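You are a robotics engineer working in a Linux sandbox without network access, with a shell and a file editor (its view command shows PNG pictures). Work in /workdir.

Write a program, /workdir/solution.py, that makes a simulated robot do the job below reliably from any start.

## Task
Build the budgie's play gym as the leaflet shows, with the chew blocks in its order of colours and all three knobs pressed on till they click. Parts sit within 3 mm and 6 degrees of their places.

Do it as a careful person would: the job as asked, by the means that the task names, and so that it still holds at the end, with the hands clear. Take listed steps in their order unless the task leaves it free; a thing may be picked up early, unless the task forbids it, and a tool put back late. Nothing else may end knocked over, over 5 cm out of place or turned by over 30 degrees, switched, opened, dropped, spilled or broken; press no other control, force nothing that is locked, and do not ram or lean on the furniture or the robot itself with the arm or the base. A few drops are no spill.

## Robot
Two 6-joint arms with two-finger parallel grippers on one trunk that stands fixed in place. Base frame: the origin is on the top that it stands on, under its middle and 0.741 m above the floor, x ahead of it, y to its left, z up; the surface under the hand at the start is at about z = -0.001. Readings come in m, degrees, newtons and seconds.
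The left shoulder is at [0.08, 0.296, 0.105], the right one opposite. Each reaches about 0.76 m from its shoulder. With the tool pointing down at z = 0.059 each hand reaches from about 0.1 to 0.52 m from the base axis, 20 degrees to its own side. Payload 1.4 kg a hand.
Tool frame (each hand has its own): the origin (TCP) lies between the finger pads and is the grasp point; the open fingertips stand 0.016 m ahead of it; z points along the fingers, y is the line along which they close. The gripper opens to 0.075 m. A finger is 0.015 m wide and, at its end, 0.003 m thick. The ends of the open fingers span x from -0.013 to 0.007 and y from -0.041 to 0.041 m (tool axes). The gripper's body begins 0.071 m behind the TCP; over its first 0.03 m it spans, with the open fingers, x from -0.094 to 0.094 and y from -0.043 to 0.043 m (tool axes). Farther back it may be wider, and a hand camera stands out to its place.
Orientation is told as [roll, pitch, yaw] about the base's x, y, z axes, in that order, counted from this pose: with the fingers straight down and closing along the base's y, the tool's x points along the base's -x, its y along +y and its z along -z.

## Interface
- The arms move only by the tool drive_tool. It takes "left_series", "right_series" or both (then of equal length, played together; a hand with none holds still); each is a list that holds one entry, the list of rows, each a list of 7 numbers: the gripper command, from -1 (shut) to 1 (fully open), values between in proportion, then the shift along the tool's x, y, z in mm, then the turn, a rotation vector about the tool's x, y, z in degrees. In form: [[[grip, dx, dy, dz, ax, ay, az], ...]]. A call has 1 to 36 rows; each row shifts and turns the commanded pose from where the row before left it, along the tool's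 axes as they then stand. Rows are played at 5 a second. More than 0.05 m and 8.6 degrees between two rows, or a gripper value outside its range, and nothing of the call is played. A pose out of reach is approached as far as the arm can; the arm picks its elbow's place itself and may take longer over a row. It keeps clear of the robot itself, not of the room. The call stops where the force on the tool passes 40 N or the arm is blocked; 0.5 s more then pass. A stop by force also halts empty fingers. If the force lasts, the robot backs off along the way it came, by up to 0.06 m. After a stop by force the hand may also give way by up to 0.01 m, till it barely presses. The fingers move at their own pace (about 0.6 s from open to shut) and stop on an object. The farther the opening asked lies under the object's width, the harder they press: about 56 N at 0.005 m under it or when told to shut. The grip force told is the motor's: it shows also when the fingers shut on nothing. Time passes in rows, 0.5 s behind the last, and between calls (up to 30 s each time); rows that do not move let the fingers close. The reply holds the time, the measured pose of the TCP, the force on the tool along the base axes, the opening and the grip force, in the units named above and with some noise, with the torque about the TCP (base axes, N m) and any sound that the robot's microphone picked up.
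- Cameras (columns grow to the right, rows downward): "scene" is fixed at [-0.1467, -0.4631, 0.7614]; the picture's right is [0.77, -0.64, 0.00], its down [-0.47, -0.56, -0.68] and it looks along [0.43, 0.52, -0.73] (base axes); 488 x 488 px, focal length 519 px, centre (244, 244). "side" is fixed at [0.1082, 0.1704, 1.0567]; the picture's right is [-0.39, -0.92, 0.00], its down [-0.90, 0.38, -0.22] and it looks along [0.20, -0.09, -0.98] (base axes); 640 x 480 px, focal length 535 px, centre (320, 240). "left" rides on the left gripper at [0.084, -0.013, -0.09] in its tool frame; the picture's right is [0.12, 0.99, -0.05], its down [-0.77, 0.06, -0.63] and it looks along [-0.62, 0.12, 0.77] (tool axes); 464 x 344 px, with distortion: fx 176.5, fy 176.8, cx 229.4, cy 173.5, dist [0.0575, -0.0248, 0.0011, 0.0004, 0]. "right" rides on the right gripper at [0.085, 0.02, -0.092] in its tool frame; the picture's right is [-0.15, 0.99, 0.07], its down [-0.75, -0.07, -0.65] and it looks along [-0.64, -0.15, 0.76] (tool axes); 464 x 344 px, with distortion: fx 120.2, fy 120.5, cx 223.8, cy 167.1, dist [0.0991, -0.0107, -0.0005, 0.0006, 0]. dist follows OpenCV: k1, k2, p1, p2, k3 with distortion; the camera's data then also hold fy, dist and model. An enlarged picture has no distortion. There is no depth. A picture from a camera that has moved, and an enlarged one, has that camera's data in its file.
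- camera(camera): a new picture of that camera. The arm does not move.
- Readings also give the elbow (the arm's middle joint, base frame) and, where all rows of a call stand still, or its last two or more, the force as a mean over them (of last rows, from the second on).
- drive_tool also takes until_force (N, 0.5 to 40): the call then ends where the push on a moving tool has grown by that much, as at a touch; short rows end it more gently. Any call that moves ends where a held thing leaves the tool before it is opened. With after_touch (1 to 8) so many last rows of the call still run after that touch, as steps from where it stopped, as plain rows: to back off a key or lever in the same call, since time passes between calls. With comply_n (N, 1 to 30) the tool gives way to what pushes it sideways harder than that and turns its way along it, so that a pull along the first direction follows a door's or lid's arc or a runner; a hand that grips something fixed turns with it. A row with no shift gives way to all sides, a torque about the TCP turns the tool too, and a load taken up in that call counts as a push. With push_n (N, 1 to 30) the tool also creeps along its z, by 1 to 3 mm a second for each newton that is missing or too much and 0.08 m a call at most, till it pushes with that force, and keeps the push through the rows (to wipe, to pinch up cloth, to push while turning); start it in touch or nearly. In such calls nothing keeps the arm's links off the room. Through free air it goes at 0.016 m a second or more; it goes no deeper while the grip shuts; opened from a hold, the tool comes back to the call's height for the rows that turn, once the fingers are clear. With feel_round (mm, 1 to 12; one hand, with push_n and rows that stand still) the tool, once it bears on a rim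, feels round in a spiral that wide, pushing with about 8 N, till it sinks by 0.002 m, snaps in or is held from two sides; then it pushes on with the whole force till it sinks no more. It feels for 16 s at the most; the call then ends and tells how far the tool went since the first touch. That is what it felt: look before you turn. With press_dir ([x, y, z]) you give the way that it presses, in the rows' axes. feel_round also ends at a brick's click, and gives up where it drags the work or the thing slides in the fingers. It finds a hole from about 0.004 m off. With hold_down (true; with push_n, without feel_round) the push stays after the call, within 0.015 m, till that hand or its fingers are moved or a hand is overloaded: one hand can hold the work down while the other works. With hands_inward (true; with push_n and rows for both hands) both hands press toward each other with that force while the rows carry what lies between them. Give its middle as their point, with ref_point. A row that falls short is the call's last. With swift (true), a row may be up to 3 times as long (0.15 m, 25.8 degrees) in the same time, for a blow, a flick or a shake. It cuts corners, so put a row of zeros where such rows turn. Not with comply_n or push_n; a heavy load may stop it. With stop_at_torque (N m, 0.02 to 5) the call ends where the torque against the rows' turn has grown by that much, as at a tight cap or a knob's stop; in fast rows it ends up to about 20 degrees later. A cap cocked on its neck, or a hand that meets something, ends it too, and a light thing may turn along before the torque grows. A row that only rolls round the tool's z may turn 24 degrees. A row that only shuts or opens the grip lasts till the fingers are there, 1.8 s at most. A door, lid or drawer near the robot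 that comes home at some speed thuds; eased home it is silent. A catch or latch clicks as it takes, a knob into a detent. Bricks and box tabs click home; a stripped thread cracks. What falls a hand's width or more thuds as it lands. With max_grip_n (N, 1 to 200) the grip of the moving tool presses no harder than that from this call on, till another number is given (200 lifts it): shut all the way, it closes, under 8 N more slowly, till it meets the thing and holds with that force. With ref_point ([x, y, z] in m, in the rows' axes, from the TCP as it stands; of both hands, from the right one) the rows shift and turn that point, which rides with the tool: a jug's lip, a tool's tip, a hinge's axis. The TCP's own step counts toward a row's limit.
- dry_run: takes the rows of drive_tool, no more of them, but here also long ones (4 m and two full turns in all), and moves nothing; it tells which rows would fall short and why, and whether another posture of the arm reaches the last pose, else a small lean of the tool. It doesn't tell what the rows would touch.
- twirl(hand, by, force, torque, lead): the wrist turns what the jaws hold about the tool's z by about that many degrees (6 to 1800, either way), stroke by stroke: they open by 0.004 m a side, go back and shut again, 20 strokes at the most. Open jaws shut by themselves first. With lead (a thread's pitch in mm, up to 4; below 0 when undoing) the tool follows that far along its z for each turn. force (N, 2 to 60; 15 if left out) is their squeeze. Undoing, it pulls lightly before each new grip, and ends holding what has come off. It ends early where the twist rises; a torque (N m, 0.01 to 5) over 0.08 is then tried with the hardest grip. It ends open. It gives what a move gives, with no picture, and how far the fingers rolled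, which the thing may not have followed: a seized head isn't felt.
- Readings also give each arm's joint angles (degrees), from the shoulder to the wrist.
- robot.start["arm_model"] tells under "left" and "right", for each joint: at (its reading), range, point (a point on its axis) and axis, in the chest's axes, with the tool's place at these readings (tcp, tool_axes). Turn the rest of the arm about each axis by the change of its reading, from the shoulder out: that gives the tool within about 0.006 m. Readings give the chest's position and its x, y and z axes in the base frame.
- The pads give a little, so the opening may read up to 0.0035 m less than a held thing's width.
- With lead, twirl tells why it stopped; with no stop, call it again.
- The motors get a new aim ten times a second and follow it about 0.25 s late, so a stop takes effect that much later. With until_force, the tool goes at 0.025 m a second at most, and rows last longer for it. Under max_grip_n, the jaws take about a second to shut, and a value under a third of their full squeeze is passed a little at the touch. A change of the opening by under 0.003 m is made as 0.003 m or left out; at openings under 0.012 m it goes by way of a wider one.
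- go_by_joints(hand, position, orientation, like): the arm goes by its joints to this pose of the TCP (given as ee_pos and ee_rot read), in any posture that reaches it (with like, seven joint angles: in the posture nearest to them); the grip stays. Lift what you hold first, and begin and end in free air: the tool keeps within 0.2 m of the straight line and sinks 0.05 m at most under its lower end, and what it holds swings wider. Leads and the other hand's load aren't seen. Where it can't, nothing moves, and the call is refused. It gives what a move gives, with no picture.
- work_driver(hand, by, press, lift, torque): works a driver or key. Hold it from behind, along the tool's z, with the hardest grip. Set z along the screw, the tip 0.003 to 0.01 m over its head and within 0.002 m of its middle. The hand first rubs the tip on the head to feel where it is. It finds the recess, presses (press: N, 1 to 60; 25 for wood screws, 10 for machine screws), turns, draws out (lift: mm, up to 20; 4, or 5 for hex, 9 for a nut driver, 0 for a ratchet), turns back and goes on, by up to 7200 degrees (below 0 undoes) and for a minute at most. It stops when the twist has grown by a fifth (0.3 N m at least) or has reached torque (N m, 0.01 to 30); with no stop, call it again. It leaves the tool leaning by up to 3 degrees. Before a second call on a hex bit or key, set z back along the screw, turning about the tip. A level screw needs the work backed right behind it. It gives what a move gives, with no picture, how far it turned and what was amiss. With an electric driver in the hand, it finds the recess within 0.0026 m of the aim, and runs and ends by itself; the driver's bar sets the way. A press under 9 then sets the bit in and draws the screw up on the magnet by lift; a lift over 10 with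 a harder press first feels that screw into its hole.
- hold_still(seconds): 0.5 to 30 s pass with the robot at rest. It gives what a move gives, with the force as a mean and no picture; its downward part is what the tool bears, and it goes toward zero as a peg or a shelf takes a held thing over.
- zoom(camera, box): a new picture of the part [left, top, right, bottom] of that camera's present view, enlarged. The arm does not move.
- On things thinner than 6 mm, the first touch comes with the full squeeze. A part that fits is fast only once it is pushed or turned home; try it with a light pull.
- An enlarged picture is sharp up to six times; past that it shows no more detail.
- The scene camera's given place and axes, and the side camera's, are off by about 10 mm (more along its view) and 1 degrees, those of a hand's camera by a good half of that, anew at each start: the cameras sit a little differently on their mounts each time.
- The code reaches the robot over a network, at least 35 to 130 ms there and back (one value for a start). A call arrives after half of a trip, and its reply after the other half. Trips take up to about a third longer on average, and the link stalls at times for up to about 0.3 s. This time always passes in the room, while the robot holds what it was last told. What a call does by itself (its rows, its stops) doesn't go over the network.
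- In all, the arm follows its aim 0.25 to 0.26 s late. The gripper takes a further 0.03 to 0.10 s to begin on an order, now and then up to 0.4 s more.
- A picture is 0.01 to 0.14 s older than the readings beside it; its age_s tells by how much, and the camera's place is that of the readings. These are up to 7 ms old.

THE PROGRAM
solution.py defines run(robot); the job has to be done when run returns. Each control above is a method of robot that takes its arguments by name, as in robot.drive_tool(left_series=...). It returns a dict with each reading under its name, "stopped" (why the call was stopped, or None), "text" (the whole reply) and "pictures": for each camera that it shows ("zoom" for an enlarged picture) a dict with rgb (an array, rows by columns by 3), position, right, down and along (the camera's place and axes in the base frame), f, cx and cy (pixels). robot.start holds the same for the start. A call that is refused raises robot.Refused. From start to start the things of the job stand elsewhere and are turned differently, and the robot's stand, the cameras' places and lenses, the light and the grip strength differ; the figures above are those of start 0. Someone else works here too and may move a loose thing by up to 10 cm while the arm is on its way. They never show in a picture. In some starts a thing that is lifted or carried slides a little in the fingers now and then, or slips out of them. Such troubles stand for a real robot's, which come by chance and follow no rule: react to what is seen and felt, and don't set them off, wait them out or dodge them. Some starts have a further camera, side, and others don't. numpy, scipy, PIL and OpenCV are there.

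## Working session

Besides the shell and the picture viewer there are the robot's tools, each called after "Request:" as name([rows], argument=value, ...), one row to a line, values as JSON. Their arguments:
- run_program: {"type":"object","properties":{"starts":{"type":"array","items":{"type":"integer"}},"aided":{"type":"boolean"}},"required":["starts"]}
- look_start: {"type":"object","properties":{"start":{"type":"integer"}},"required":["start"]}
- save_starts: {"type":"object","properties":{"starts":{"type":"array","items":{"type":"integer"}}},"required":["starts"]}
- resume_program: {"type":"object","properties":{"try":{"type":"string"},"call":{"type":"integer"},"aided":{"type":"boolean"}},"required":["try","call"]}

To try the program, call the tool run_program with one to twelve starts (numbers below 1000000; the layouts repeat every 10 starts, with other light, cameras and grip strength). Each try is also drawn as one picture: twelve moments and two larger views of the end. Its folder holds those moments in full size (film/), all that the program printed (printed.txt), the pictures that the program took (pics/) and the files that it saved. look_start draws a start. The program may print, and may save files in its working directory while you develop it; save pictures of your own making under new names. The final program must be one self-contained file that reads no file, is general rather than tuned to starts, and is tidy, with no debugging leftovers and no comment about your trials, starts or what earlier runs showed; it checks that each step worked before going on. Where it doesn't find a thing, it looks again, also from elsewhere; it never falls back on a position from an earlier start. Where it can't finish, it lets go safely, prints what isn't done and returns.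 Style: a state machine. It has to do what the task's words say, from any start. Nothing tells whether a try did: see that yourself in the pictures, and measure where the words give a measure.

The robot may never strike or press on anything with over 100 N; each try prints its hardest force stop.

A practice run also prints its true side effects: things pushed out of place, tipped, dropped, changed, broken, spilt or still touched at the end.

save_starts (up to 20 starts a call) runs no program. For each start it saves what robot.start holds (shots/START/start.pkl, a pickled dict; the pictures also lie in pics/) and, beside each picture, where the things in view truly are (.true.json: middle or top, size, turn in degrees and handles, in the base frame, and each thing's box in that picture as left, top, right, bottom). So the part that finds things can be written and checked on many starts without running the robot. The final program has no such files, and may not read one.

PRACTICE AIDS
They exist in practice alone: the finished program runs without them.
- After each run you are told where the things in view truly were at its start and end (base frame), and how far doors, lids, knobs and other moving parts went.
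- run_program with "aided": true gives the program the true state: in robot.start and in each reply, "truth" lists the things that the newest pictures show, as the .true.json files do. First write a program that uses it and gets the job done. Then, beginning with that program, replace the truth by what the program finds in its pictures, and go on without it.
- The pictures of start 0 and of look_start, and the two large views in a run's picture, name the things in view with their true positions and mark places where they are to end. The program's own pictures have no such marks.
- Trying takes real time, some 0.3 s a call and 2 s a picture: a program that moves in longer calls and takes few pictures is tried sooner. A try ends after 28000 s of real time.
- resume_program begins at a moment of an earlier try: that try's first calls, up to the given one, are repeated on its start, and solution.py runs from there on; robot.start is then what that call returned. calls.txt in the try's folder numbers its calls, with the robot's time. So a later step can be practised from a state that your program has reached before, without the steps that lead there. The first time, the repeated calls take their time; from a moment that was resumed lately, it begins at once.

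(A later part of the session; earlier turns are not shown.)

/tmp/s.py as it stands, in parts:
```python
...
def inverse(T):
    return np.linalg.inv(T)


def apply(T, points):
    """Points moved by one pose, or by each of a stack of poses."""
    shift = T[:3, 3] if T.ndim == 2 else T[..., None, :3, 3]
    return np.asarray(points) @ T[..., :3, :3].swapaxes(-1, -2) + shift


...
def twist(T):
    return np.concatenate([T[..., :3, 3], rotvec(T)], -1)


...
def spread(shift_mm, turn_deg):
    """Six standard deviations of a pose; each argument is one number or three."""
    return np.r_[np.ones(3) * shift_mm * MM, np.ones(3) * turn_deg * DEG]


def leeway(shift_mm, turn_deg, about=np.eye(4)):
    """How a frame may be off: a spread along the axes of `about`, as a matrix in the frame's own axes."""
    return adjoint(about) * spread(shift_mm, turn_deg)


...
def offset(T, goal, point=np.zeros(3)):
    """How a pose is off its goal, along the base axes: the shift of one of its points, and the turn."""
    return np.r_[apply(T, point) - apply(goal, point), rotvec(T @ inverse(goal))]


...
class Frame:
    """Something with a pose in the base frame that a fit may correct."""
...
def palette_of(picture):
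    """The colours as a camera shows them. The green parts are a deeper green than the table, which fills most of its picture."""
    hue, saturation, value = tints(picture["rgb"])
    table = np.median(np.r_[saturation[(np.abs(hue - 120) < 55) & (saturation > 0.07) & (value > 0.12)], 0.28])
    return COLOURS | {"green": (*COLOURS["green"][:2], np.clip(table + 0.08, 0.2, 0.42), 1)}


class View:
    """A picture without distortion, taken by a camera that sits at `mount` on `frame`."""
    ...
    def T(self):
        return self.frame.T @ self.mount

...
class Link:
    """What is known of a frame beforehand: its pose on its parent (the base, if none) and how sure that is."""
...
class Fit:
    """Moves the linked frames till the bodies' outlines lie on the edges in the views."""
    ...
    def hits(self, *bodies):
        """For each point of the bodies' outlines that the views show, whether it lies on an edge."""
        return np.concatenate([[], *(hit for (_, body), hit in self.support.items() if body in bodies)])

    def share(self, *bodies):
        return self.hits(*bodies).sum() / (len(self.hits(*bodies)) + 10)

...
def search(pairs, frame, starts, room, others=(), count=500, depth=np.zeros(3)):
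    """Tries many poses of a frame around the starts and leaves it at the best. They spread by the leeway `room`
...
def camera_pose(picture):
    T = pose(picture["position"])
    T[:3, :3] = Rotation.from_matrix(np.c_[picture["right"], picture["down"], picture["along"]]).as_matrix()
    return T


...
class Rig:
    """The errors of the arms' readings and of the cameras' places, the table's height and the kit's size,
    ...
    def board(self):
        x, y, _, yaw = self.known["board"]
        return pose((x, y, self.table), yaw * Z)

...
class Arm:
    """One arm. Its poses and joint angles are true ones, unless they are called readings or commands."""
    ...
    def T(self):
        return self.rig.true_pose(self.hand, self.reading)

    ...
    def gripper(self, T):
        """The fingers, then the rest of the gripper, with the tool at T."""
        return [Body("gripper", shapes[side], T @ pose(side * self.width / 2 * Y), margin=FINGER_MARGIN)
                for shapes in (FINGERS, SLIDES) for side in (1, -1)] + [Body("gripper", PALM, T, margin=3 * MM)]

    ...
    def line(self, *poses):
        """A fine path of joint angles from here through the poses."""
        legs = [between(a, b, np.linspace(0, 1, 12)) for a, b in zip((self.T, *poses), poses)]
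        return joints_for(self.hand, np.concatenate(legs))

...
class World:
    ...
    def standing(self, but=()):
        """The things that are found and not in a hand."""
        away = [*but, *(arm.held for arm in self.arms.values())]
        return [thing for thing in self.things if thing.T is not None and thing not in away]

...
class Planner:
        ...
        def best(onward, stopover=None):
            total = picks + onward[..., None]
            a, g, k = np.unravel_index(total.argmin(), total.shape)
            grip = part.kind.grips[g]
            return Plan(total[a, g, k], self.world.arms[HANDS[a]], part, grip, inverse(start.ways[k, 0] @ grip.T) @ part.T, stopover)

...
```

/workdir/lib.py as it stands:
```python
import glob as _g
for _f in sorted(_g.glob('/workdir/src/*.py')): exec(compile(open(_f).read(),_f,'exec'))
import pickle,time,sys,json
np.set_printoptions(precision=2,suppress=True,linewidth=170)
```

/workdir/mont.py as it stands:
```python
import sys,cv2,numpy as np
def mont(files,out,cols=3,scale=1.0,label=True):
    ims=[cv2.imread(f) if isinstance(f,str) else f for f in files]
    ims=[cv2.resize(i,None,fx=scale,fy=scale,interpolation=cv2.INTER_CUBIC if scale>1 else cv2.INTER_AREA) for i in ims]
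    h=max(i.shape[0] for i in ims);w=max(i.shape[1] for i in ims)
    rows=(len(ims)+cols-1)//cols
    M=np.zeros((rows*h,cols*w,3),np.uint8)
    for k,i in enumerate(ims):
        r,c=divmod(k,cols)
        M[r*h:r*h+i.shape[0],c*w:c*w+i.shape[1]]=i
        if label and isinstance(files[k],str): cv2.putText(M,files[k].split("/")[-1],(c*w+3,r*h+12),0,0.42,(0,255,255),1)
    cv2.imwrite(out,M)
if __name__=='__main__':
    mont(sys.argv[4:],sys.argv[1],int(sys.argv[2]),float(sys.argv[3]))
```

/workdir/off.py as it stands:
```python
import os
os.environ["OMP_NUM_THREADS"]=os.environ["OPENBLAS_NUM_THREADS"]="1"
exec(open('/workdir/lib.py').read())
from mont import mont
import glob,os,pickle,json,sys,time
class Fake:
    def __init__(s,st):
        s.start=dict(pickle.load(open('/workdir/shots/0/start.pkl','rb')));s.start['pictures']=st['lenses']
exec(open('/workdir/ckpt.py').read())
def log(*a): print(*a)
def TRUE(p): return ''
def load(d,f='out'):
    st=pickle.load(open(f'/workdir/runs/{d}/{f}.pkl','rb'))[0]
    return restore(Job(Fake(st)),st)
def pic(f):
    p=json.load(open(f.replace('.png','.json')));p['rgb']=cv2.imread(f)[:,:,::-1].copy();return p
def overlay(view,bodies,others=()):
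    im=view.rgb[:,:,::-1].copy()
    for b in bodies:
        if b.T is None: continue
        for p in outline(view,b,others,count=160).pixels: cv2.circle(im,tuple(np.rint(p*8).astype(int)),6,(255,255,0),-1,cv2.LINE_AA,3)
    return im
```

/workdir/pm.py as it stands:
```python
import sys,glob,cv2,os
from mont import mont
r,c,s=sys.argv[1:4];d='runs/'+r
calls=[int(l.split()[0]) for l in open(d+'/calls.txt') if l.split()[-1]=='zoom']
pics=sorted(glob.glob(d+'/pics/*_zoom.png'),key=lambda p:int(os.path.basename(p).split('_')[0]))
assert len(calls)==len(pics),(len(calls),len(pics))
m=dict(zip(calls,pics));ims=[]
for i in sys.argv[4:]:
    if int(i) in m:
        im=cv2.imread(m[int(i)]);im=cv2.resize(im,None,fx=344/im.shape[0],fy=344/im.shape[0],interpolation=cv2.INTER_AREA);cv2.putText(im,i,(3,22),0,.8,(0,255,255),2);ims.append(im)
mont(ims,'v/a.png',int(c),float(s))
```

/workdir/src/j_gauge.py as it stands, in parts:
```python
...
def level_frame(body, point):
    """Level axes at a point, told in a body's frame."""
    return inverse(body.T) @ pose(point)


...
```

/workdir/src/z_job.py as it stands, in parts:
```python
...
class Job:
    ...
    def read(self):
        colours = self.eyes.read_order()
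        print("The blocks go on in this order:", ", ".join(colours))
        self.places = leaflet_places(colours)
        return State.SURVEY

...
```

View /workdir/v/a.png

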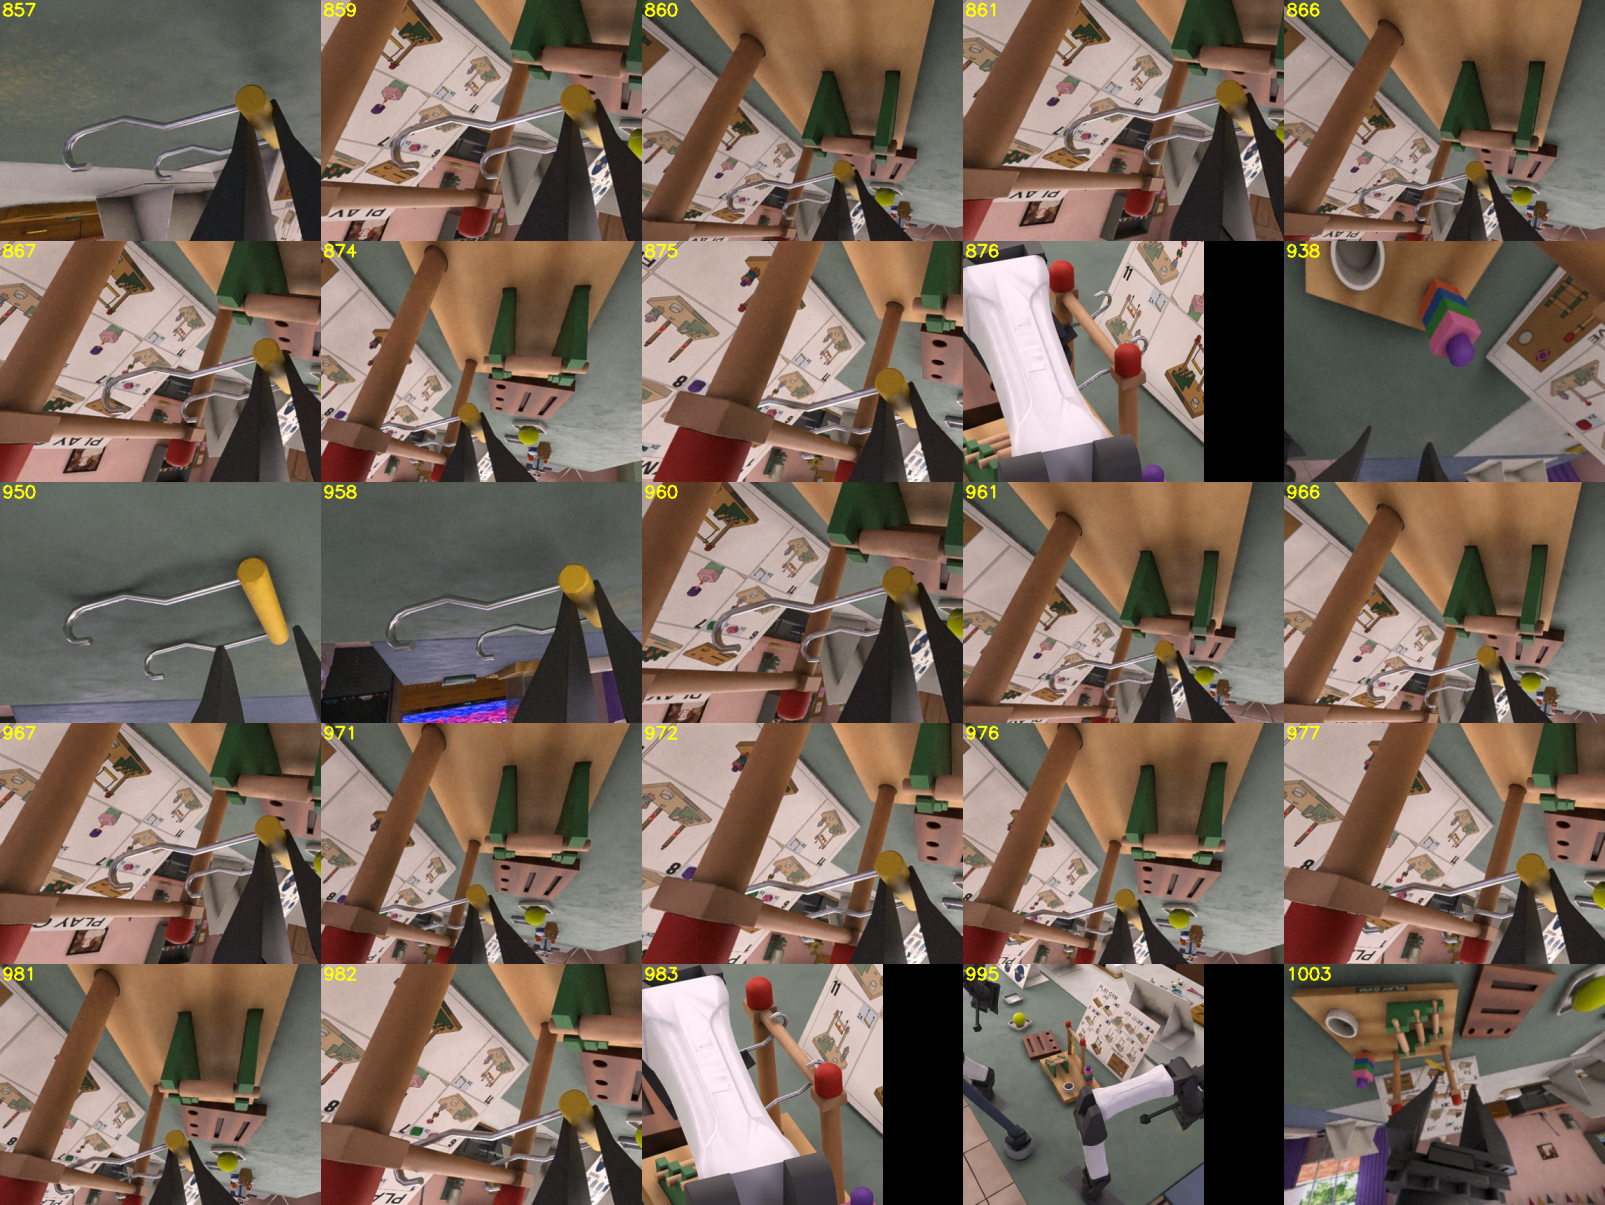

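```bash
cd /workdir && rm v/a.png; python3 pm.py 040_start189 6 0.6 945 947 948 949 956 957 964 965 971 972 978 979 986 987 993 994 1000 1001 1008 1009 1015 1016 1022 1023 1024 1025 1030 1031 1032 1033
```

```text
(no output)
```

View /workdir/v/a.png

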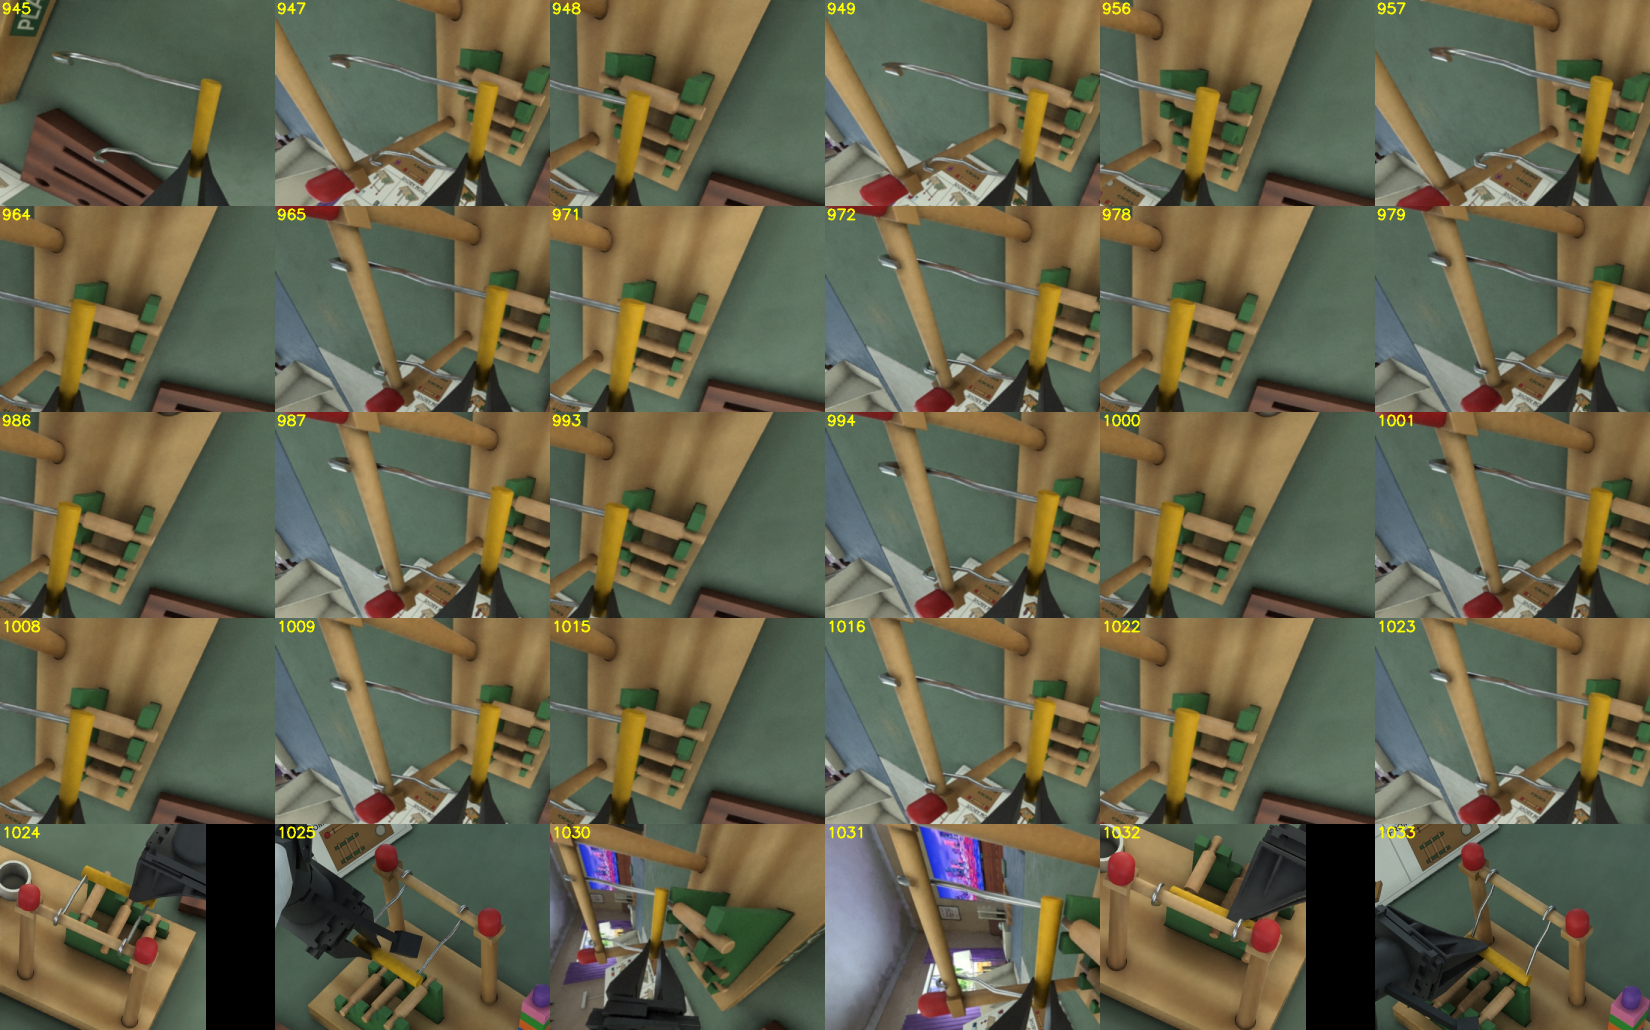

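```bash
cd /workdir && sed -n 1,150p src/i_plan.py
```

```text
# ---------------------------------------------------------------- the leaflet's steps

KNOB_PUSH = 28


@dataclass
class Berth:
    """Where a part is taken from or put. Each way lists the part's poses from there out into free air,
    the hand may stray from it by about `stray`, and its camera should see some of the `landmark`."""
    ways: np.ndarray
    costs: np.ndarray = 0.0
    push: float = 0.0
    stray: float = 3 * MM
    landmark: Thing = None


def lifts(poses, *rises):
    return np.stack([shifted(poses, rise * Z) for rise in rises], 1)


@dataclass(eq=False)
class Place:
    """A place in the finished gym, in nominal millimetres on the board. A part first meets its hosts when it is
    `depth` over it; each host comes with the point on it that the place lies over."""
    name: str
    at: tuple
    depth: float
    hosts: list = field(default_factory=list)
    colour: str = None
    under: object = None
    part: Thing = None

    @property
    def supports(self):
        return [host for host, _ in self.hosts] + [self.under] * bool(self.under)

    def takes(self, part):
        return part.name == self.name and self.colour in (None, part.colour)


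def leaflet_places(colours):
    """All places, in the order of the leaflet's steps."""
    sides = [Place("ladder side", (*slot, 18), 12) for slot in SLOTS]
    rungs = [Place("rung", (SLOTS[0][0] + x, np.mean(SLOTS, 0)[1], 11.5 + top), 11, [(side, (x, 0, top)) for side in sides]) for x, top in NOTCHES]
    chew_post, cup = Place("chew post", (*CHEW_HOLE, POST_FOOT), BOARD_TOP - POST_FOOT), Place("cup", (*CUP_HOLE, 18), 12)
    blocks = [Place("block", (*CHEW_HOLE, 53 + 18 * i), 82.5 - 18 * i, [(chew_post, (0, 0, 116))], colour) for i, colour in enumerate(colours)]
    purple_knob = Place("purple knob", (*CHEW_HOLE, 116), 10.5, blocks[0].hosts)
    for under, place in zip(blocks, [*blocks[1:], purple_knob]):
        place.under = under
    posts = [Place("swing post", (*hole, POST_FOOT), BOARD_TOP - POST_FOOT) for hole in POST_HOLES]
    beam = Place("beam", (*np.mean(POST_HOLES, 0), 186), 22, [(post, (0, 0, 190)) for post in posts])
    red_knobs = [Place("red knob", (*post.at[:2], 192), 10, [(post, (0, 0, 190))], under=beam) for post in posts]
    swing = Place("swing", (*beam.at[:2], 186 - HOOK_SEAT), 0, under=beam)
    return [*sides, *rungs, chew_post, cup, *blocks, purple_knob, *posts, beam, *red_knobs, swing]


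def goal_of(world, place):
    """The pose that a part has in its place, following the hosts as they stand."""
    T = world.on(world.board, *place.at) @ (spin(X, np.pi / 2) if place.name == "rung" else UPRIGHT)
    if place.hosts:
        points = np.array([world.on(host.part, *point)[:3, 3] for host, point in place.hosts])
        feet = np.array([world.on(world.board, *host.at)[:3, 3] for host, _ in place.hosts])
        T[:3, :3] = spin(Z, np.cross(unit(feet[-1] - feet[0]), unit(points[-1] - points[0]))[2])[:3, :3] @ T[:3, :3]
        T[:2, 3] = points[:, :2].mean(0)
    return T


def tightness(gaps, stray):
    """What it costs to pass things so closely."""
    return 2 * stray / MM * np.exp(-np.maximum(gaps, -2 * MM) / stray)


def hooking_berth(goal, scale, swing, obstacles):
    """The ways to hang the swing: held out to one side, its hooks go round the beam, then it is let down.
    From the ladder's side they first pass under the beam."""
    to_hooks, stray = pose(HOOK_SEAT * scale * MM * Z), 6 * MM
    over_the_beam, onward = ((-0.3, 2), (-0.5, 13), (5, 21), (15, 23)), {1: ((24, 15), (24, -4), (13, -24)), -1: ((23, 22), (29, 20), (35, 18))}
    angles = [(side, first, last) for side in onward for first in (30, 40, 50, 58, 66, 76) for last in (10, 20, 30, 40, 50) if last <= first]
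    ways = np.array([[goal @ to_hooks @ spin(X, -side * angle * DEG) @ pose(np.r_[0, shift] * scale * MM) @ inverse(to_hooks) for angle, shift in (
        (last, (0, 0)), ((first + last) / 2, (0, 1)), *((first, shift) for shift in over_the_beam + onward[side]))] for side, first, last in angles])
    gaps = clearance(apply(ways, swing.shape.skin), obstacles).min((1, 2))
    return Berth(ways, np.where(gaps > stray, (np.array(angles)[:, 2] / 18) ** 2 + tightness(gaps, stray), np.inf), stray=stray)


# ---------------------------------------------------------------- planning grips

STANDOFF = 0.03
PICK_SLACK, RELEASE_SLACK = 0.014, 0.008
STROKE, SHOVING_WIDTH = 0.05, 0.008


@dataclass
class Plan:
    cost: float
    arm: Arm = None
    part: Thing = None
    grip: Grip = None
    hold: np.ndarray = None
    stopover: np.ndarray = None


class Planner:
    def __init__(self, world):
        self.world = world

    def rise(self, part, T):
        """How far a part must be lifted from a pose to come free of what it stands in or is threaded on."""
        rises = np.arange(0.03, 0.12, 0.01)
        points = apply(T, part.shape.skin) + (rises[:, None, None] - 0.008) * Z
        return rises[np.argmax(clearance(points, self.world.obstacles([part])).min(1) > 2 * MM)]

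    def berth_at(self, part, T):
        return Berth(lifts(T @ part.kind.symmetries, 0, self.rise(part, T)))

    def berth_in(self, place, part):
        goal, depth = goal_of(self.world, place), place.depth * self.world.scale * MM
        if place.name == "swing":
            sway = (goal_of(self.world, place.under) - self.world.on(self.world.board, *place.under.at))[:3, 3]
            return hooking_berth(shifted(goal, sway), self.world.scale, part, self.world.obstacles([part, place.under.part]))
        rolls = np.array([0, 6, -6] if place.name == "beam" else [0])
        ways = lifts(goal @ products(nudges(np.outer(rolls * DEG, np.r_[0, 0, 0, X])), part.kind.symmetries), 0, depth, depth + 0.02)
        return Berth(ways, np.repeat(np.abs(rolls) / 3, len(part.kind.symmetries)), KNOB_PUSH * ("knob" in place.name),
                     landmark=None if place.hosts else self.world.board)

    def rate(self, arm, part, berth, holds, widths, slack):
        """What it costs to move the part along each of the berth's ways (columns) with each hold (rows)."""
        tools = (berth.ways.swapaxes(0, 1)[:, :, None] @ inverse(holds)).reshape(berth.ways.shape[1], -1, 4, 4)
        placed, widths = np.repeat(berth.ways[:, 0], len(holds), 0), np.tile(widths, len(berth.ways))
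        q = joints_for(arm.hand, np.array([tools[0] @ pose(-STANDOFF * Z), *tools]))
        costs, live = np.full(len(widths), np.inf), np.flatnonzero((joint_room(q).min(0) > -3 * DEG) & (tools[0, :, 2, 2] < 0.1))
        if len(live):
            q, widths, obstacles = q[:, live], widths[live], self.world.surroundings(arm, [part])
            pressing = q[1] + leaning_on(arm.hand, q[1], tools[0, live, :3, 3], -berth.push * Z)
            room = arm.room(np.array([*q, pressing])).min(0) / DEG
            openings = widths + slack * (np.arange(len(q)) < 2)[:, None]
            gaps, heights = self.world.gaps(arm, q.reshape(-1, 6), openings.ravel(), obstacles)
            centres, radii, _ = arm.balls(q[1], widths + 2 * PICK_SLACK)
            gap = np.min([*gaps.reshape(len(q), -1), *heights.reshape(len(q), -1) + 5 * MM,
                          (part.shape.distance(apply(inverse(placed[live]), centres)) - radii).min(1)], 0)
            sight = apply(tools[0, live], np.outer(np.linspace(0.25, 0.85, 5), arm.mount[:3, 3]))
            blind = np.interp(clearance(sight, obstacles).min(1), (0, 10 * MM), (4, 0))
            if berth.landmark:
                seen = apply(inverse(tools[-1, live] @ arm.mount) @ berth.landmark.T, berth.landmark.shape.skin[::7])
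                blind += np.interp((np.abs(seen[..., :2]) < seen[..., 2:] * arm.field_of_view).all(2).mean(1), (0, 0.14), (9, 0))
            strain = 0.8 * q[1, :, 4] ** 2 + 0.15 * q[1, :, 5] ** 2 + np.exp((30 - q[1, :, 2] / DEG) / 20)
            cramp = np.interp(room, (0, 2, 4, 8, 20), (12, 5, 2.2, 0.8, 0))
            possible = (room > -0.5) & (gap > -MM) if part is arm.held else (room > 1) & (gap > 0.5 * MM)
            costs[live] = np.where(possible, blind + strain + cramp + tightness(gap, berth.stray), np.inf)
```

```bash
cd /workdir && sed -n 40,94p src/c_vision.py | grep -v '^$' | head -60; grep -n "def gripper" -A12 src/e_arm.py; grep -n "def swing_pieces" -A14 src/b_shapes.py; grep -n "def put" -A12 src/g_space.py; ls runs/040_start188/pics | head -8
```

```text
        nearest = np.clip(rays @ (body.middle - eye) / (rays * rays).sum(1), 0, 1)
        near = ~hidden & (norm(eye + nearest[:, None] * rays - body.middle) < body.shape.radius + body.margin + extra)
        if near.any():
            local = inverse(body.T)
            hidden[near] = body.shape.hides(apply(local, eye), apply(local, points[near]), body.margin + extra)
    return hidden
def tints(rgb):
    """The hue, saturation and value of each pixel."""
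    return cv2.split(cv2.cvtColor(cv2.GaussianBlur(rgb / np.float32(255), (0, 0), 0.9), cv2.COLOR_RGB2HSV))
def palette_of(picture):
    """The colours as a camera shows them. The green parts are a deeper green than the table, which fills most of its picture."""
    hue, saturation, value = tints(picture["rgb"])
    table = np.median(np.r_[saturation[(np.abs(hue - 120) < 55) & (saturation > 0.07) & (value > 0.12)], 0.28])
    return COLOURS | {"green": (*COLOURS["green"][:2], np.clip(table + 0.08, 0.2, 0.42), 1)}
class View:
    """A picture without distortion, taken by a camera that sits at `mount` on `frame`."""
    def __init__(self, picture, palette, frame, mount, blockers):
        self.rgb, self.f, self.palette = picture["rgb"], picture["f"], palette
        self.centre = np.array([picture["cx"], picture["cy"]]) - 0.5
        self.size = np.array(self.rgb.shape[1::-1])
        self.frame, self.mount, self.blockers = frame, mount, list(blockers)
        self.tone = cv2.GaussianBlur(TONES[self.rgb], (0, 0), 0.7)
        self.hsv = tints(self.rgb)
        self.masks, self.gaps = {}, {}
    @property
    def T(self):
        return self.frame.T @ self.mount
    def pixels(self, seen):
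        """Pixels of points given in the camera's frame."""
        return seen[..., :2] / np.maximum(seen[..., 2:], 1e-4) * self.f + self.centre
    def project(self, points):
        return self.pixels(apply(inverse(self.T), points))
    def inside(self, pixels, border=3):
        return ((pixels >= border) & (pixels <= self.size - 1 - border)).all(-1)
    def rays(self, pixels):
        flat = (np.asarray(pixels, float) - self.centre) / self.f
        return np.concatenate([flat, np.ones_like(flat[..., :1])], -1) @ self.T[:3, :3].T
    def on_level(self, pixels, z):
        """Where the rays through the pixels come down to a height."""
        rays, eye = self.rays(pixels), self.T[:3, 3]
        return eye + rays * (z - eye[2]) / np.minimum(rays[..., 2:], -1e-3)
54:    def gripper(self, T):
55-        """The fingers, then the rest of the gripper, with the tool at T."""
56-        return [Body("gripper", shapes[side], T @ pose(side * self.width / 2 * Y), margin=FINGER_MARGIN)
57-                for shapes in (FINGERS, SLIDES) for side in (1, -1)] + [Body("gripper", PALM, T, margin=3 * MM)]
58-
59-    def bodies(self, q=None):
60-        T, points, axes = arm_chain(self.hand, self.q if q is None else q)
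61-        limbs = [Body("arm", limb, frame_from(points[k], axes[1], unit(points[k + 1] - points[k])), margin=8 * MM)
62-                 for k, limb in enumerate(LIMBS, 1)]
63-        motor = Body("arm", WRIST_MOTOR, frame_from(points[4], axes[1], -axes[4]), margin=4 * MM)
64-        return self.gripper(T) + limbs + [motor, Body("camera", CAMERA, T @ self.mount)]
65-
66-    def balls(self, q, width, laden=False):
207:def swing_pieces():
208-    bar = turned_piece([(0, -45), (6, -45), (7, -44), (7, 44), (6, 45), (0, 45)], [(1, 4)])
209-    hook = [(HOOK_RADIUS * np.cos(a), HOOK_HEIGHT + HOOK_RADIUS * np.sin(a)) for a in np.linspace(0, np.pi, 5)]
210-    path = [(0, 7), (0, 43), (HOOK_RADIUS, 63), *hook, (-HOOK_RADIUS, HOOK_HEIGHT - 5)]
211-    return [moved(bar, spin(Y, np.pi / 2))] + [
212-        rod_piece((x, *a), (x, *b), WIRE_RADIUS) for x in (-WIRE_SPAN, WIRE_SPAN) for a, b in zip(path, path[1:])]
213-
214-
215-# ---------------------------------------------------------------- the robot's own shapes, in millimetres
216-
217-FINGER = np.array([(16, -5, 7, -0.15, 3), (-10.9, -28.6, 7, 0.75, 7.7), (-28, -45, 7, 1.93, 14.8), (-48, -97, 7, 3.1, 23.2)])
218-FINGERS = {side: Shape(loft_pieces(FINGER * [1, 1, 1, side, side])) for side in (1, -1)}
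219-SLIDES = {side: Shape([box_piece((-97, 8), sorted((3 * side, 28 * side)), (-75, -48))]) for side in (1, -1)}
220-PALM = Shape([box_piece((-97, 8), (-43, 43), (-82, -58)), rod_piece((-44, 0, -200), (-44, 0, -82), 33)])
221-CAMERA = Shape([box_piece((-14, 14), (-14, 14), (-28, -2))])
57:    def put(self, thing, T):
58-        """Gives a thing a new pose, or None if it is lost, and takes along all that it carries."""
59-        thing.T = T
60-        for part in self.parts:
61-            if part.seat and part.seat.parent is thing:
62-                self.put(part, None if T is None else T @ part.seat.mean)
63-
64-    def standing(self, but=()):
65-        """The things that are found and not in a hand."""
66-        away = [*but, *(arm.held for arm in self.arms.values())]
67-        return [thing for thing in self.things if thing.T is not None and thing not in away]
68-
69-    def other(self, arm):
000_left.json
000_left.png
000_right.json
000_right.png
000_scene.json
000_scene.png
000_side.json
000_side.png
```

```bash
cd /workdir && cat > refit.py <<'E'
exec(open('off.py').read())
def pics_of(r):
    d='runs/'+r
    calls=[int(l.split()[0]) for l in open(d+'/calls.txt') if l.split()[-1]=='zoom']
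    return dict(zip(calls,sorted(glob.glob(d+'/pics/*_zoom.png'),key=lambda p:int(os.path.basename(p).split('_')[0]))))
def go(r,ref,hand,looks,first):
    cks=sorted(glob.glob('runs/'+ref+'/ck*.pkl'),key=lambda p:int(p.split('ck')[-1][:-4]))
    job=load(ref,cks[-1].split('/')[-1][:-4]);w=job.world;m=pics_of(r);arm=w.arms[hand]
    pal=palette_of(pic('runs/%s/pics/000_%s.png'%(r,hand)))
    swing=[p for p in w.parts if p.name=='swing'][0];swing.base=swing.seat=None
    riders=w.riders(w.board);ims=[];B0=w.board.T;arm.width=0.013
    def view(c):
        p=pic(m[c]);fr=Frame(camera_pose(p)@inverse(arm.mount));return View(p,pal,fr,arm.mount,arm.gripper(fr.T))
    v=view(first);best=(0,None)
    for g in swing.kind.grips:
        swing.T=v.frame.T@inverse(g.T)
        search([(v,swing)],swing,[swing.T],leeway(4,3,g.T),(),60)
        s=Fit([(v,swing)],[Link(swing,leeway(2,2,g.T))]).share(swing);best=max(best,(s,swing.T,g),key=lambda e:e[0])
    hold=inverse(v.frame.T)@best[1];print('hold',best[0])
    for a in looks:
        views=[view(a),view(a+1)];swing.T=views[0].frame.T@hold
        others=w.standing();level=level_frame(w.board,swing.middle)
        for off in ((12,4) if a==looks[0] else (0,4)):
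            before=w.board.T
            if off: search([(views[0],b) for b in (w.board,*riders)],w.board,[w.board.T],leeway((off,off,off/2),(off/6,off/6,off/3),level),others,300)
            links=[Link(w.board,leeway((3,3,2),1,level))]+[p.seat for p in riders]+[Link(swing,leeway(1,1.5,best[2].T))]
            fit=Fit(list(itertools.product(views,(w.board,*riders,swing))),links,others,(0.6,0.3,0.1,0))
            print(a,off,'%.2f'%fit.share(w.board,*riders),' '.join('%s%.0f/%d'%(b.name[-4:-2],100*fit.share(b),len(fit.hits(b))) for b in (w.board,*riders,swing) if len(fit.hits(b))),(offset(w.board.T,before,apply(inverse(before),swing.middle))/spread(1,1)).round(1))
        if a in looks[-2:]: ims+=[overlay(v,[w.board,*riders,swing],others) for v in views]
    return ims
ims=go('040_start188','037_start178','right',[866,874,981],857)+go('040_start189','037_start179','left',[1015,1022,1030],945)
mont(ims,'v/a.png',4,0.9,False)
E
rm v/a.png; python3 refit.py
```

```text
hold 0.3
866 12 0.80 oa90/162 si71/116 si79/183 ru78/35 ru72/44 ru75/246 po70/268 po82/343 kn72/48 kn83/67 be67/282 wi20/384 [ 5.1 12.7  7.6  0.9 -0.1  0.3]
866 4 0.81 oa90/163 si71/116 si79/182 ru78/35 ru72/44 ru75/248 po68/267 po82/347 kn52/17 kn85/71 be74/294 wi21/385 [-0.  0. -0. -0. -0. -0.]
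874 0 0.44 oa88/202 si25/127 si19/219 ru53/37 ru41/236 po15/139 po20/277 kn38/78 be71/296 wi23/364 [-2.3  1.  -0.5  0.3  0.5  0.5]
874 4 0.84 oa85/226 si72/133 si72/247 ru53/24 ru48/32 ru76/237 po87/119 po90/271 kn86/132 be80/291 wi23/373 [-0.6  0.8 -0.1 -0.1 -0.3 -0.1]
981 0 0.73 oa89/254 si71/123 si72/103 ru26/9 ru71/234 po81/295 po72/288 kn48/38 kn29/46 be54/350 wi14/356 [-0.1  0.5  1.8 -0.1 -0.5 -0.3]
981 4 0.83 oa86/236 si72/124 si75/102 ru69/237 po81/290 po90/269 kn30/23 kn83/99 be80/337 wi14/350 [-1.2  0.2  0.5 -0.2 -0.2 -0.2]
hold 0.38495575221238937
1015 12 0.48 oa42/206 si43/371 si30/300 ru24/229 ru56/298 ru40/159 po71/225 po89/191 kn22/67 be34/171 wi37/404 [ 0.3 18.7 -5.8  1.5  0.  -4.4]
1015 4 0.48 oa41/198 si42/369 si30/300 ru29/210 ru66/298 ru39/157 po71/225 po87/198 kn29/80 be7/171 wi36/413 [ 0.2 -1.3 -3.   0.6 -0.1 -0.2]
1022 0 0.44 oa38/219 si51/282 si25/326 ru23/215 ru42/242 ru42/153 po70/233 po86/212 kn28/66 be6/185 wi41/408 [-0.5  2.4  0.6 -0.6 -0.3 -0.1]
1022 4 0.49 oa78/210 si53/282 si28/328 ru27/196 ru47/236 ru40/156 po74/238 po78/225 kn31/84 be5/190 wi42/407 [ 0.7 -4.7 -4.9  2.1  0.1 -0.1]
1030 0 0.30 oa8/121 si10/161 si7/291 ru11/172 ru14/260 ru18/85 po46/211 po66/152 kn82/104 be41/392 wi41/381 [ 0.9  0.  -1.1 -0.5 -1.1  0.7]
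1030 4 0.32 oa8/122 si15/162 si7/292 ru11/181 ru18/248 ru24/85 po51/203 po64/152 kn85/122 be38/396 wi40/382 [-0.3 -1.2 -0.7  0.7 -0.2  0.8]
```

View /workdir/v/a.png

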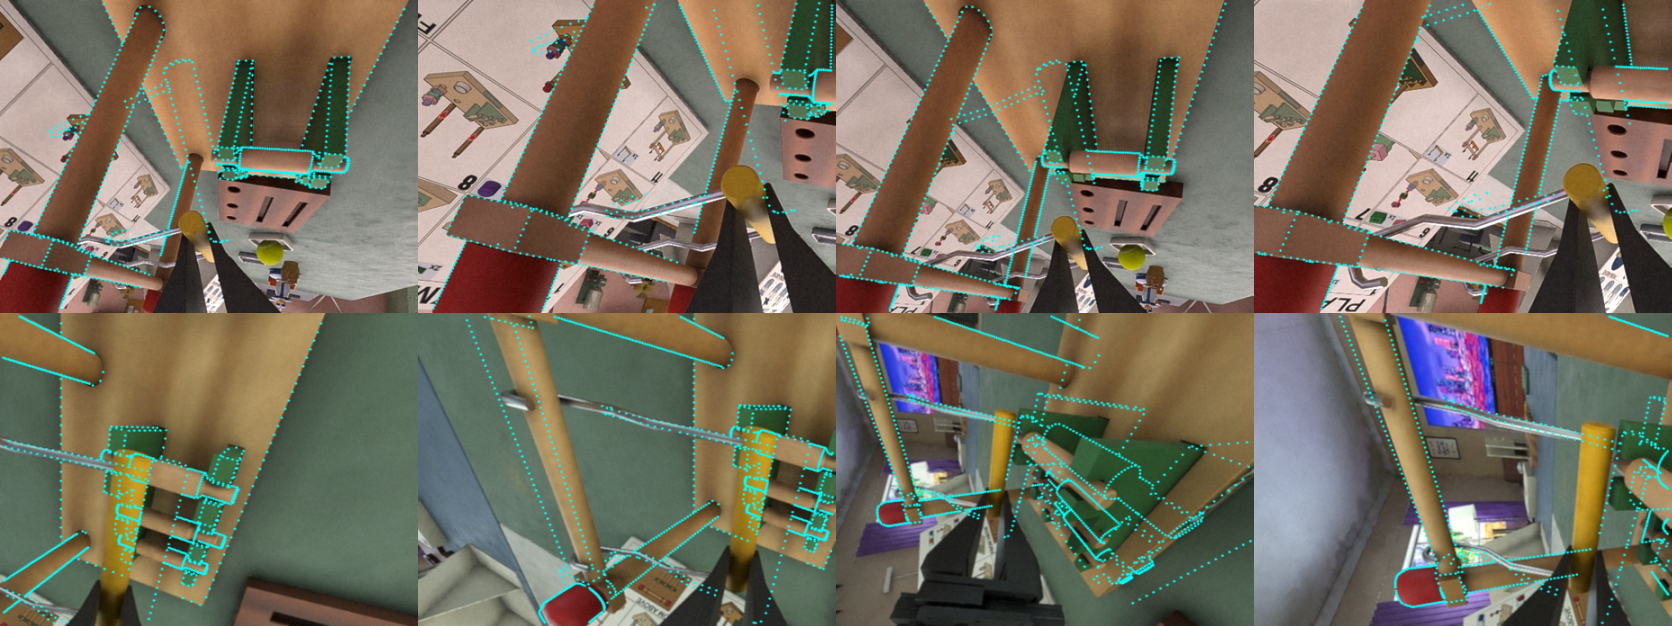

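Request:
save_starts(starts=[188,189])

```text
shots/188: start.pkl, pics/000_scene.true.json, pics/000_right.true.json, pics/000_left.true.json, pics/000_side.true.json
shots/189: start.pkl, pics/000_scene.true.json, pics/000_right.true.json, pics/000_left.true.json, pics/000_side.true.json
```

```bash
cd /workdir && python3 - <<'E'
s=open('refit.py').read()
s=s.replace("    pal=palette_of","    class R: start=pickle.load(open('shots/%s/start.pkl'%r[-3:],'rb'))\n    arm.mount=Arm(R,hand,Rig()).told_mount\n    pal=palette_of")
s=s.replace("((12,4) if a==looks[0] else (0,4))","((15,12,4) if a==looks[0] else (0,4,8))").replace("leeway(4,3,g.T),(),60","leeway(3,2,g.T),(),60")
s=s.replace("' '.join('%s%.0f/%d'%(b.name[-4:-2],100*fit.share(b),len(fit.hits(b))) for b in (w.board,*riders,swing) if len(fit.hits(b)))","'swing %.2f/%d'%(fit.share(swing),len(fit.hits(swing))),(twist(inverse(views[0].frame.T@hold)@swing.T)/spread(1,1)).round(1)")
s=s.replace("[1015,1022,1030]","[956,1015,1022,1030]").replace("[866,874,981],857","[966,971,976,981],958")
open('refit.py','w').write(s)
E
rm v/a.png; python3 refit.py
```

```text
hold 0.6814159292035398
966 15 0.83 swing 0.71/432 [-0.5  0.4  0.2  0.3 -0.  -0.1] [ 4.1 12.2  7.8  0.8 -0.2  0.2]
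966 12 0.83 swing 0.70/431 [-0.9  0.5  0.3  0.4  0.  -0.1] [-0. -0. -0. -0. -0. -0.]
966 4 0.82 swing 0.69/432 [-1.1  0.6  0.3  0.4  0.1 -0.1] [ 0.  0. -0. -0. -0. -0.]
971 0 0.73 swing 0.67/328 [-0.1  0.4  0.2  0.4  0.1 -0.2] [-1.5  1.4 -0.5  0.1  0.3  0.4]
971 4 0.78 swing 0.68/321 [-0.3  0.5  0.3  0.5  0.2 -0.3] [-0.6 -0.   0.1 -0.  -0.2  0. ]
971 8 0.77 swing 0.67/322 [-0.5  0.5  0.3  0.5  0.2 -0.3] [-0.1  0.   0.  -0.  -0.   0. ]
976 0 0.75 swing 0.68/357 [-0.4  0.2  0.1  0.3 -0.1 -0.1] [-1.1  0.8  1.6  0.2 -0.3  0.1]
976 4 0.78 swing 0.68/358 [-0.7  0.4  0.2  0.4  0.  -0.1] [ 0.8 -0.2  0.1  0.1  0.3  0. ]
976 8 0.78 swing 0.67/359 [-1.   0.5  0.3  0.4  0.1 -0.1] [ 0.4 -0.1  0.   0.   0.1  0. ]
981 0 0.76 swing 0.42/372 [-0.5 -0.2  0.   0.3 -0.2  0.3] [-0.8  0.3  0.5 -0.3 -0.4 -0.4]
981 4 0.82 swing 0.45/360 [-0.9 -0.3 -0.1  0.6 -0.5  0.8] [-0.7  0.1  0.1 -0.1 -0.2 -0.1]
981 8 0.83 swing 0.45/361 [-1.2 -0.5 -0.3  0.7 -0.7  1.2] [-0.1  0.2 -0.1 -0.  -0.1  0. ]
hold 0.5333333333333333
956 15 0.75 swing 0.56/444 [ 0.  -0.2  0.2  0.2  0.2 -0.2] [ -1.4   7.9 -11.8   4.    0.3  -4.7]
956 12 0.75 swing 0.57/445 [-0.  -0.3  0.2  0.5  0.3 -0.4] [-0.1 -0.1  0.   0.  -0.   0. ]
956 4 0.74 swing 0.57/446 [-0.  -0.4  0.1  0.5  0.4 -0.5] [ 0.  0.  0. -0.  0. -0.]
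1015 0 0.31 swing 0.49/439 [ 0.2 -0.3  0.5  0.1 -0.7 -1. ] [ 1.7 -0.9 -0.  -0.  -0.2 -0.2]
1015 4 0.55 swing 0.49/440 [ 0.2 -0.2  0.5  0.3 -0.7 -1.2] [0.4 7.7 0.  0.6 0.1 0.3]
1015 8 0.64 swing 0.50/438 [ 0.2 -0.2  0.5  0.5 -0.7 -1.4] [ 0.1  0.2  0.  -0.1  0.  -0. ]
1022 0 0.63 swing 0.51/447 [ 0.2 -0.2  0.9  0.1 -0.9 -1.4] [-0.3  1.6 -0.1 -0.2 -0.2 -0. ]
1022 4 0.64 swing 0.52/446 [ 0.1 -0.1  0.9  0.6 -1.1 -1.7] [-0.   0.1 -0.1 -0.1 -0.  -0. ]
1022 8 0.64 swing 0.54/444 [ 0.1  0.   0.9  0.7 -1.2 -1.9] [-0.   0.3 -0.1 -0.1 -0.  -0. ]
1030 0 0.33 swing 0.50/434 [ 0.3 -0.5  1.  -0.4 -0.5 -1.4] [ 1.6  0.5 -0.4  0.  -1.2  1.4]
1030 4 0.33 swing 0.56/434 [ 0.6 -1.   1.2 -0.5 -0.9 -3. ] [-0.9 -1.6 -1.3  0.7 -0.4  0.7]
1030 8 0.68 swing 0.52/451 [ 1.  -1.7  1.2 -0.5 -1.6 -4.9] [ 13.6 -15.4   2.2  -1.8  -0.8   2. ]
```

View /workdir/v/a.png

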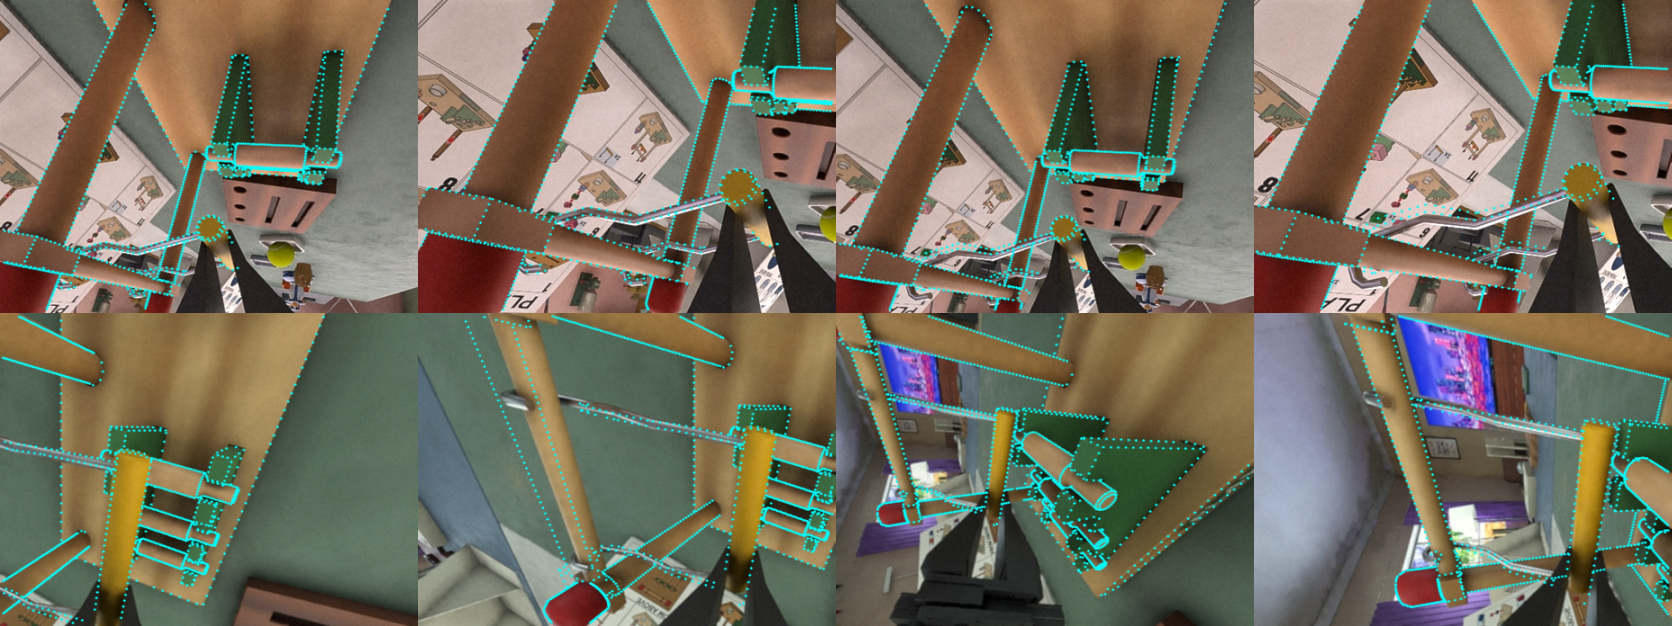

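```bash
cd /workdir && cat > t1.py <<'E'
s=open('refit.py').read();exec(s[:s.index('def go')])
m=pics_of('040_start189');ims=[]
ref=None
for c in (958,966,980,995,1010,1024,1032,959,967,981,996,1011,1025,1033):
    p=pic(m[c])
    if c in(958,959): ref=pic(m[c+66])
    k=ref['f']/p['f']
    im=cv2.warpAffine(p['rgb'][:,:,::-1],np.array([[k,0,ref['cx']-k*p['cx']],[0,k,ref['cy']-k*p['cy']]]),(488,480))
    for x in range(0,488,61): cv2.line(im,(x,0),(x,480),(255,255,255),1);cv2.line(im,(0,x),(488,x),(255,255,255),1)
    cv2.putText(im,str(c),(3,26),0,1,(0,255,255),2);ims.append(im)
mont([ims[i] for i in (0,2,5,6,7,9,12,13)],'v/a.png',4,0.85,False)
E
rm v/a.png; python3 t1.py
```

```text
(no output)
```

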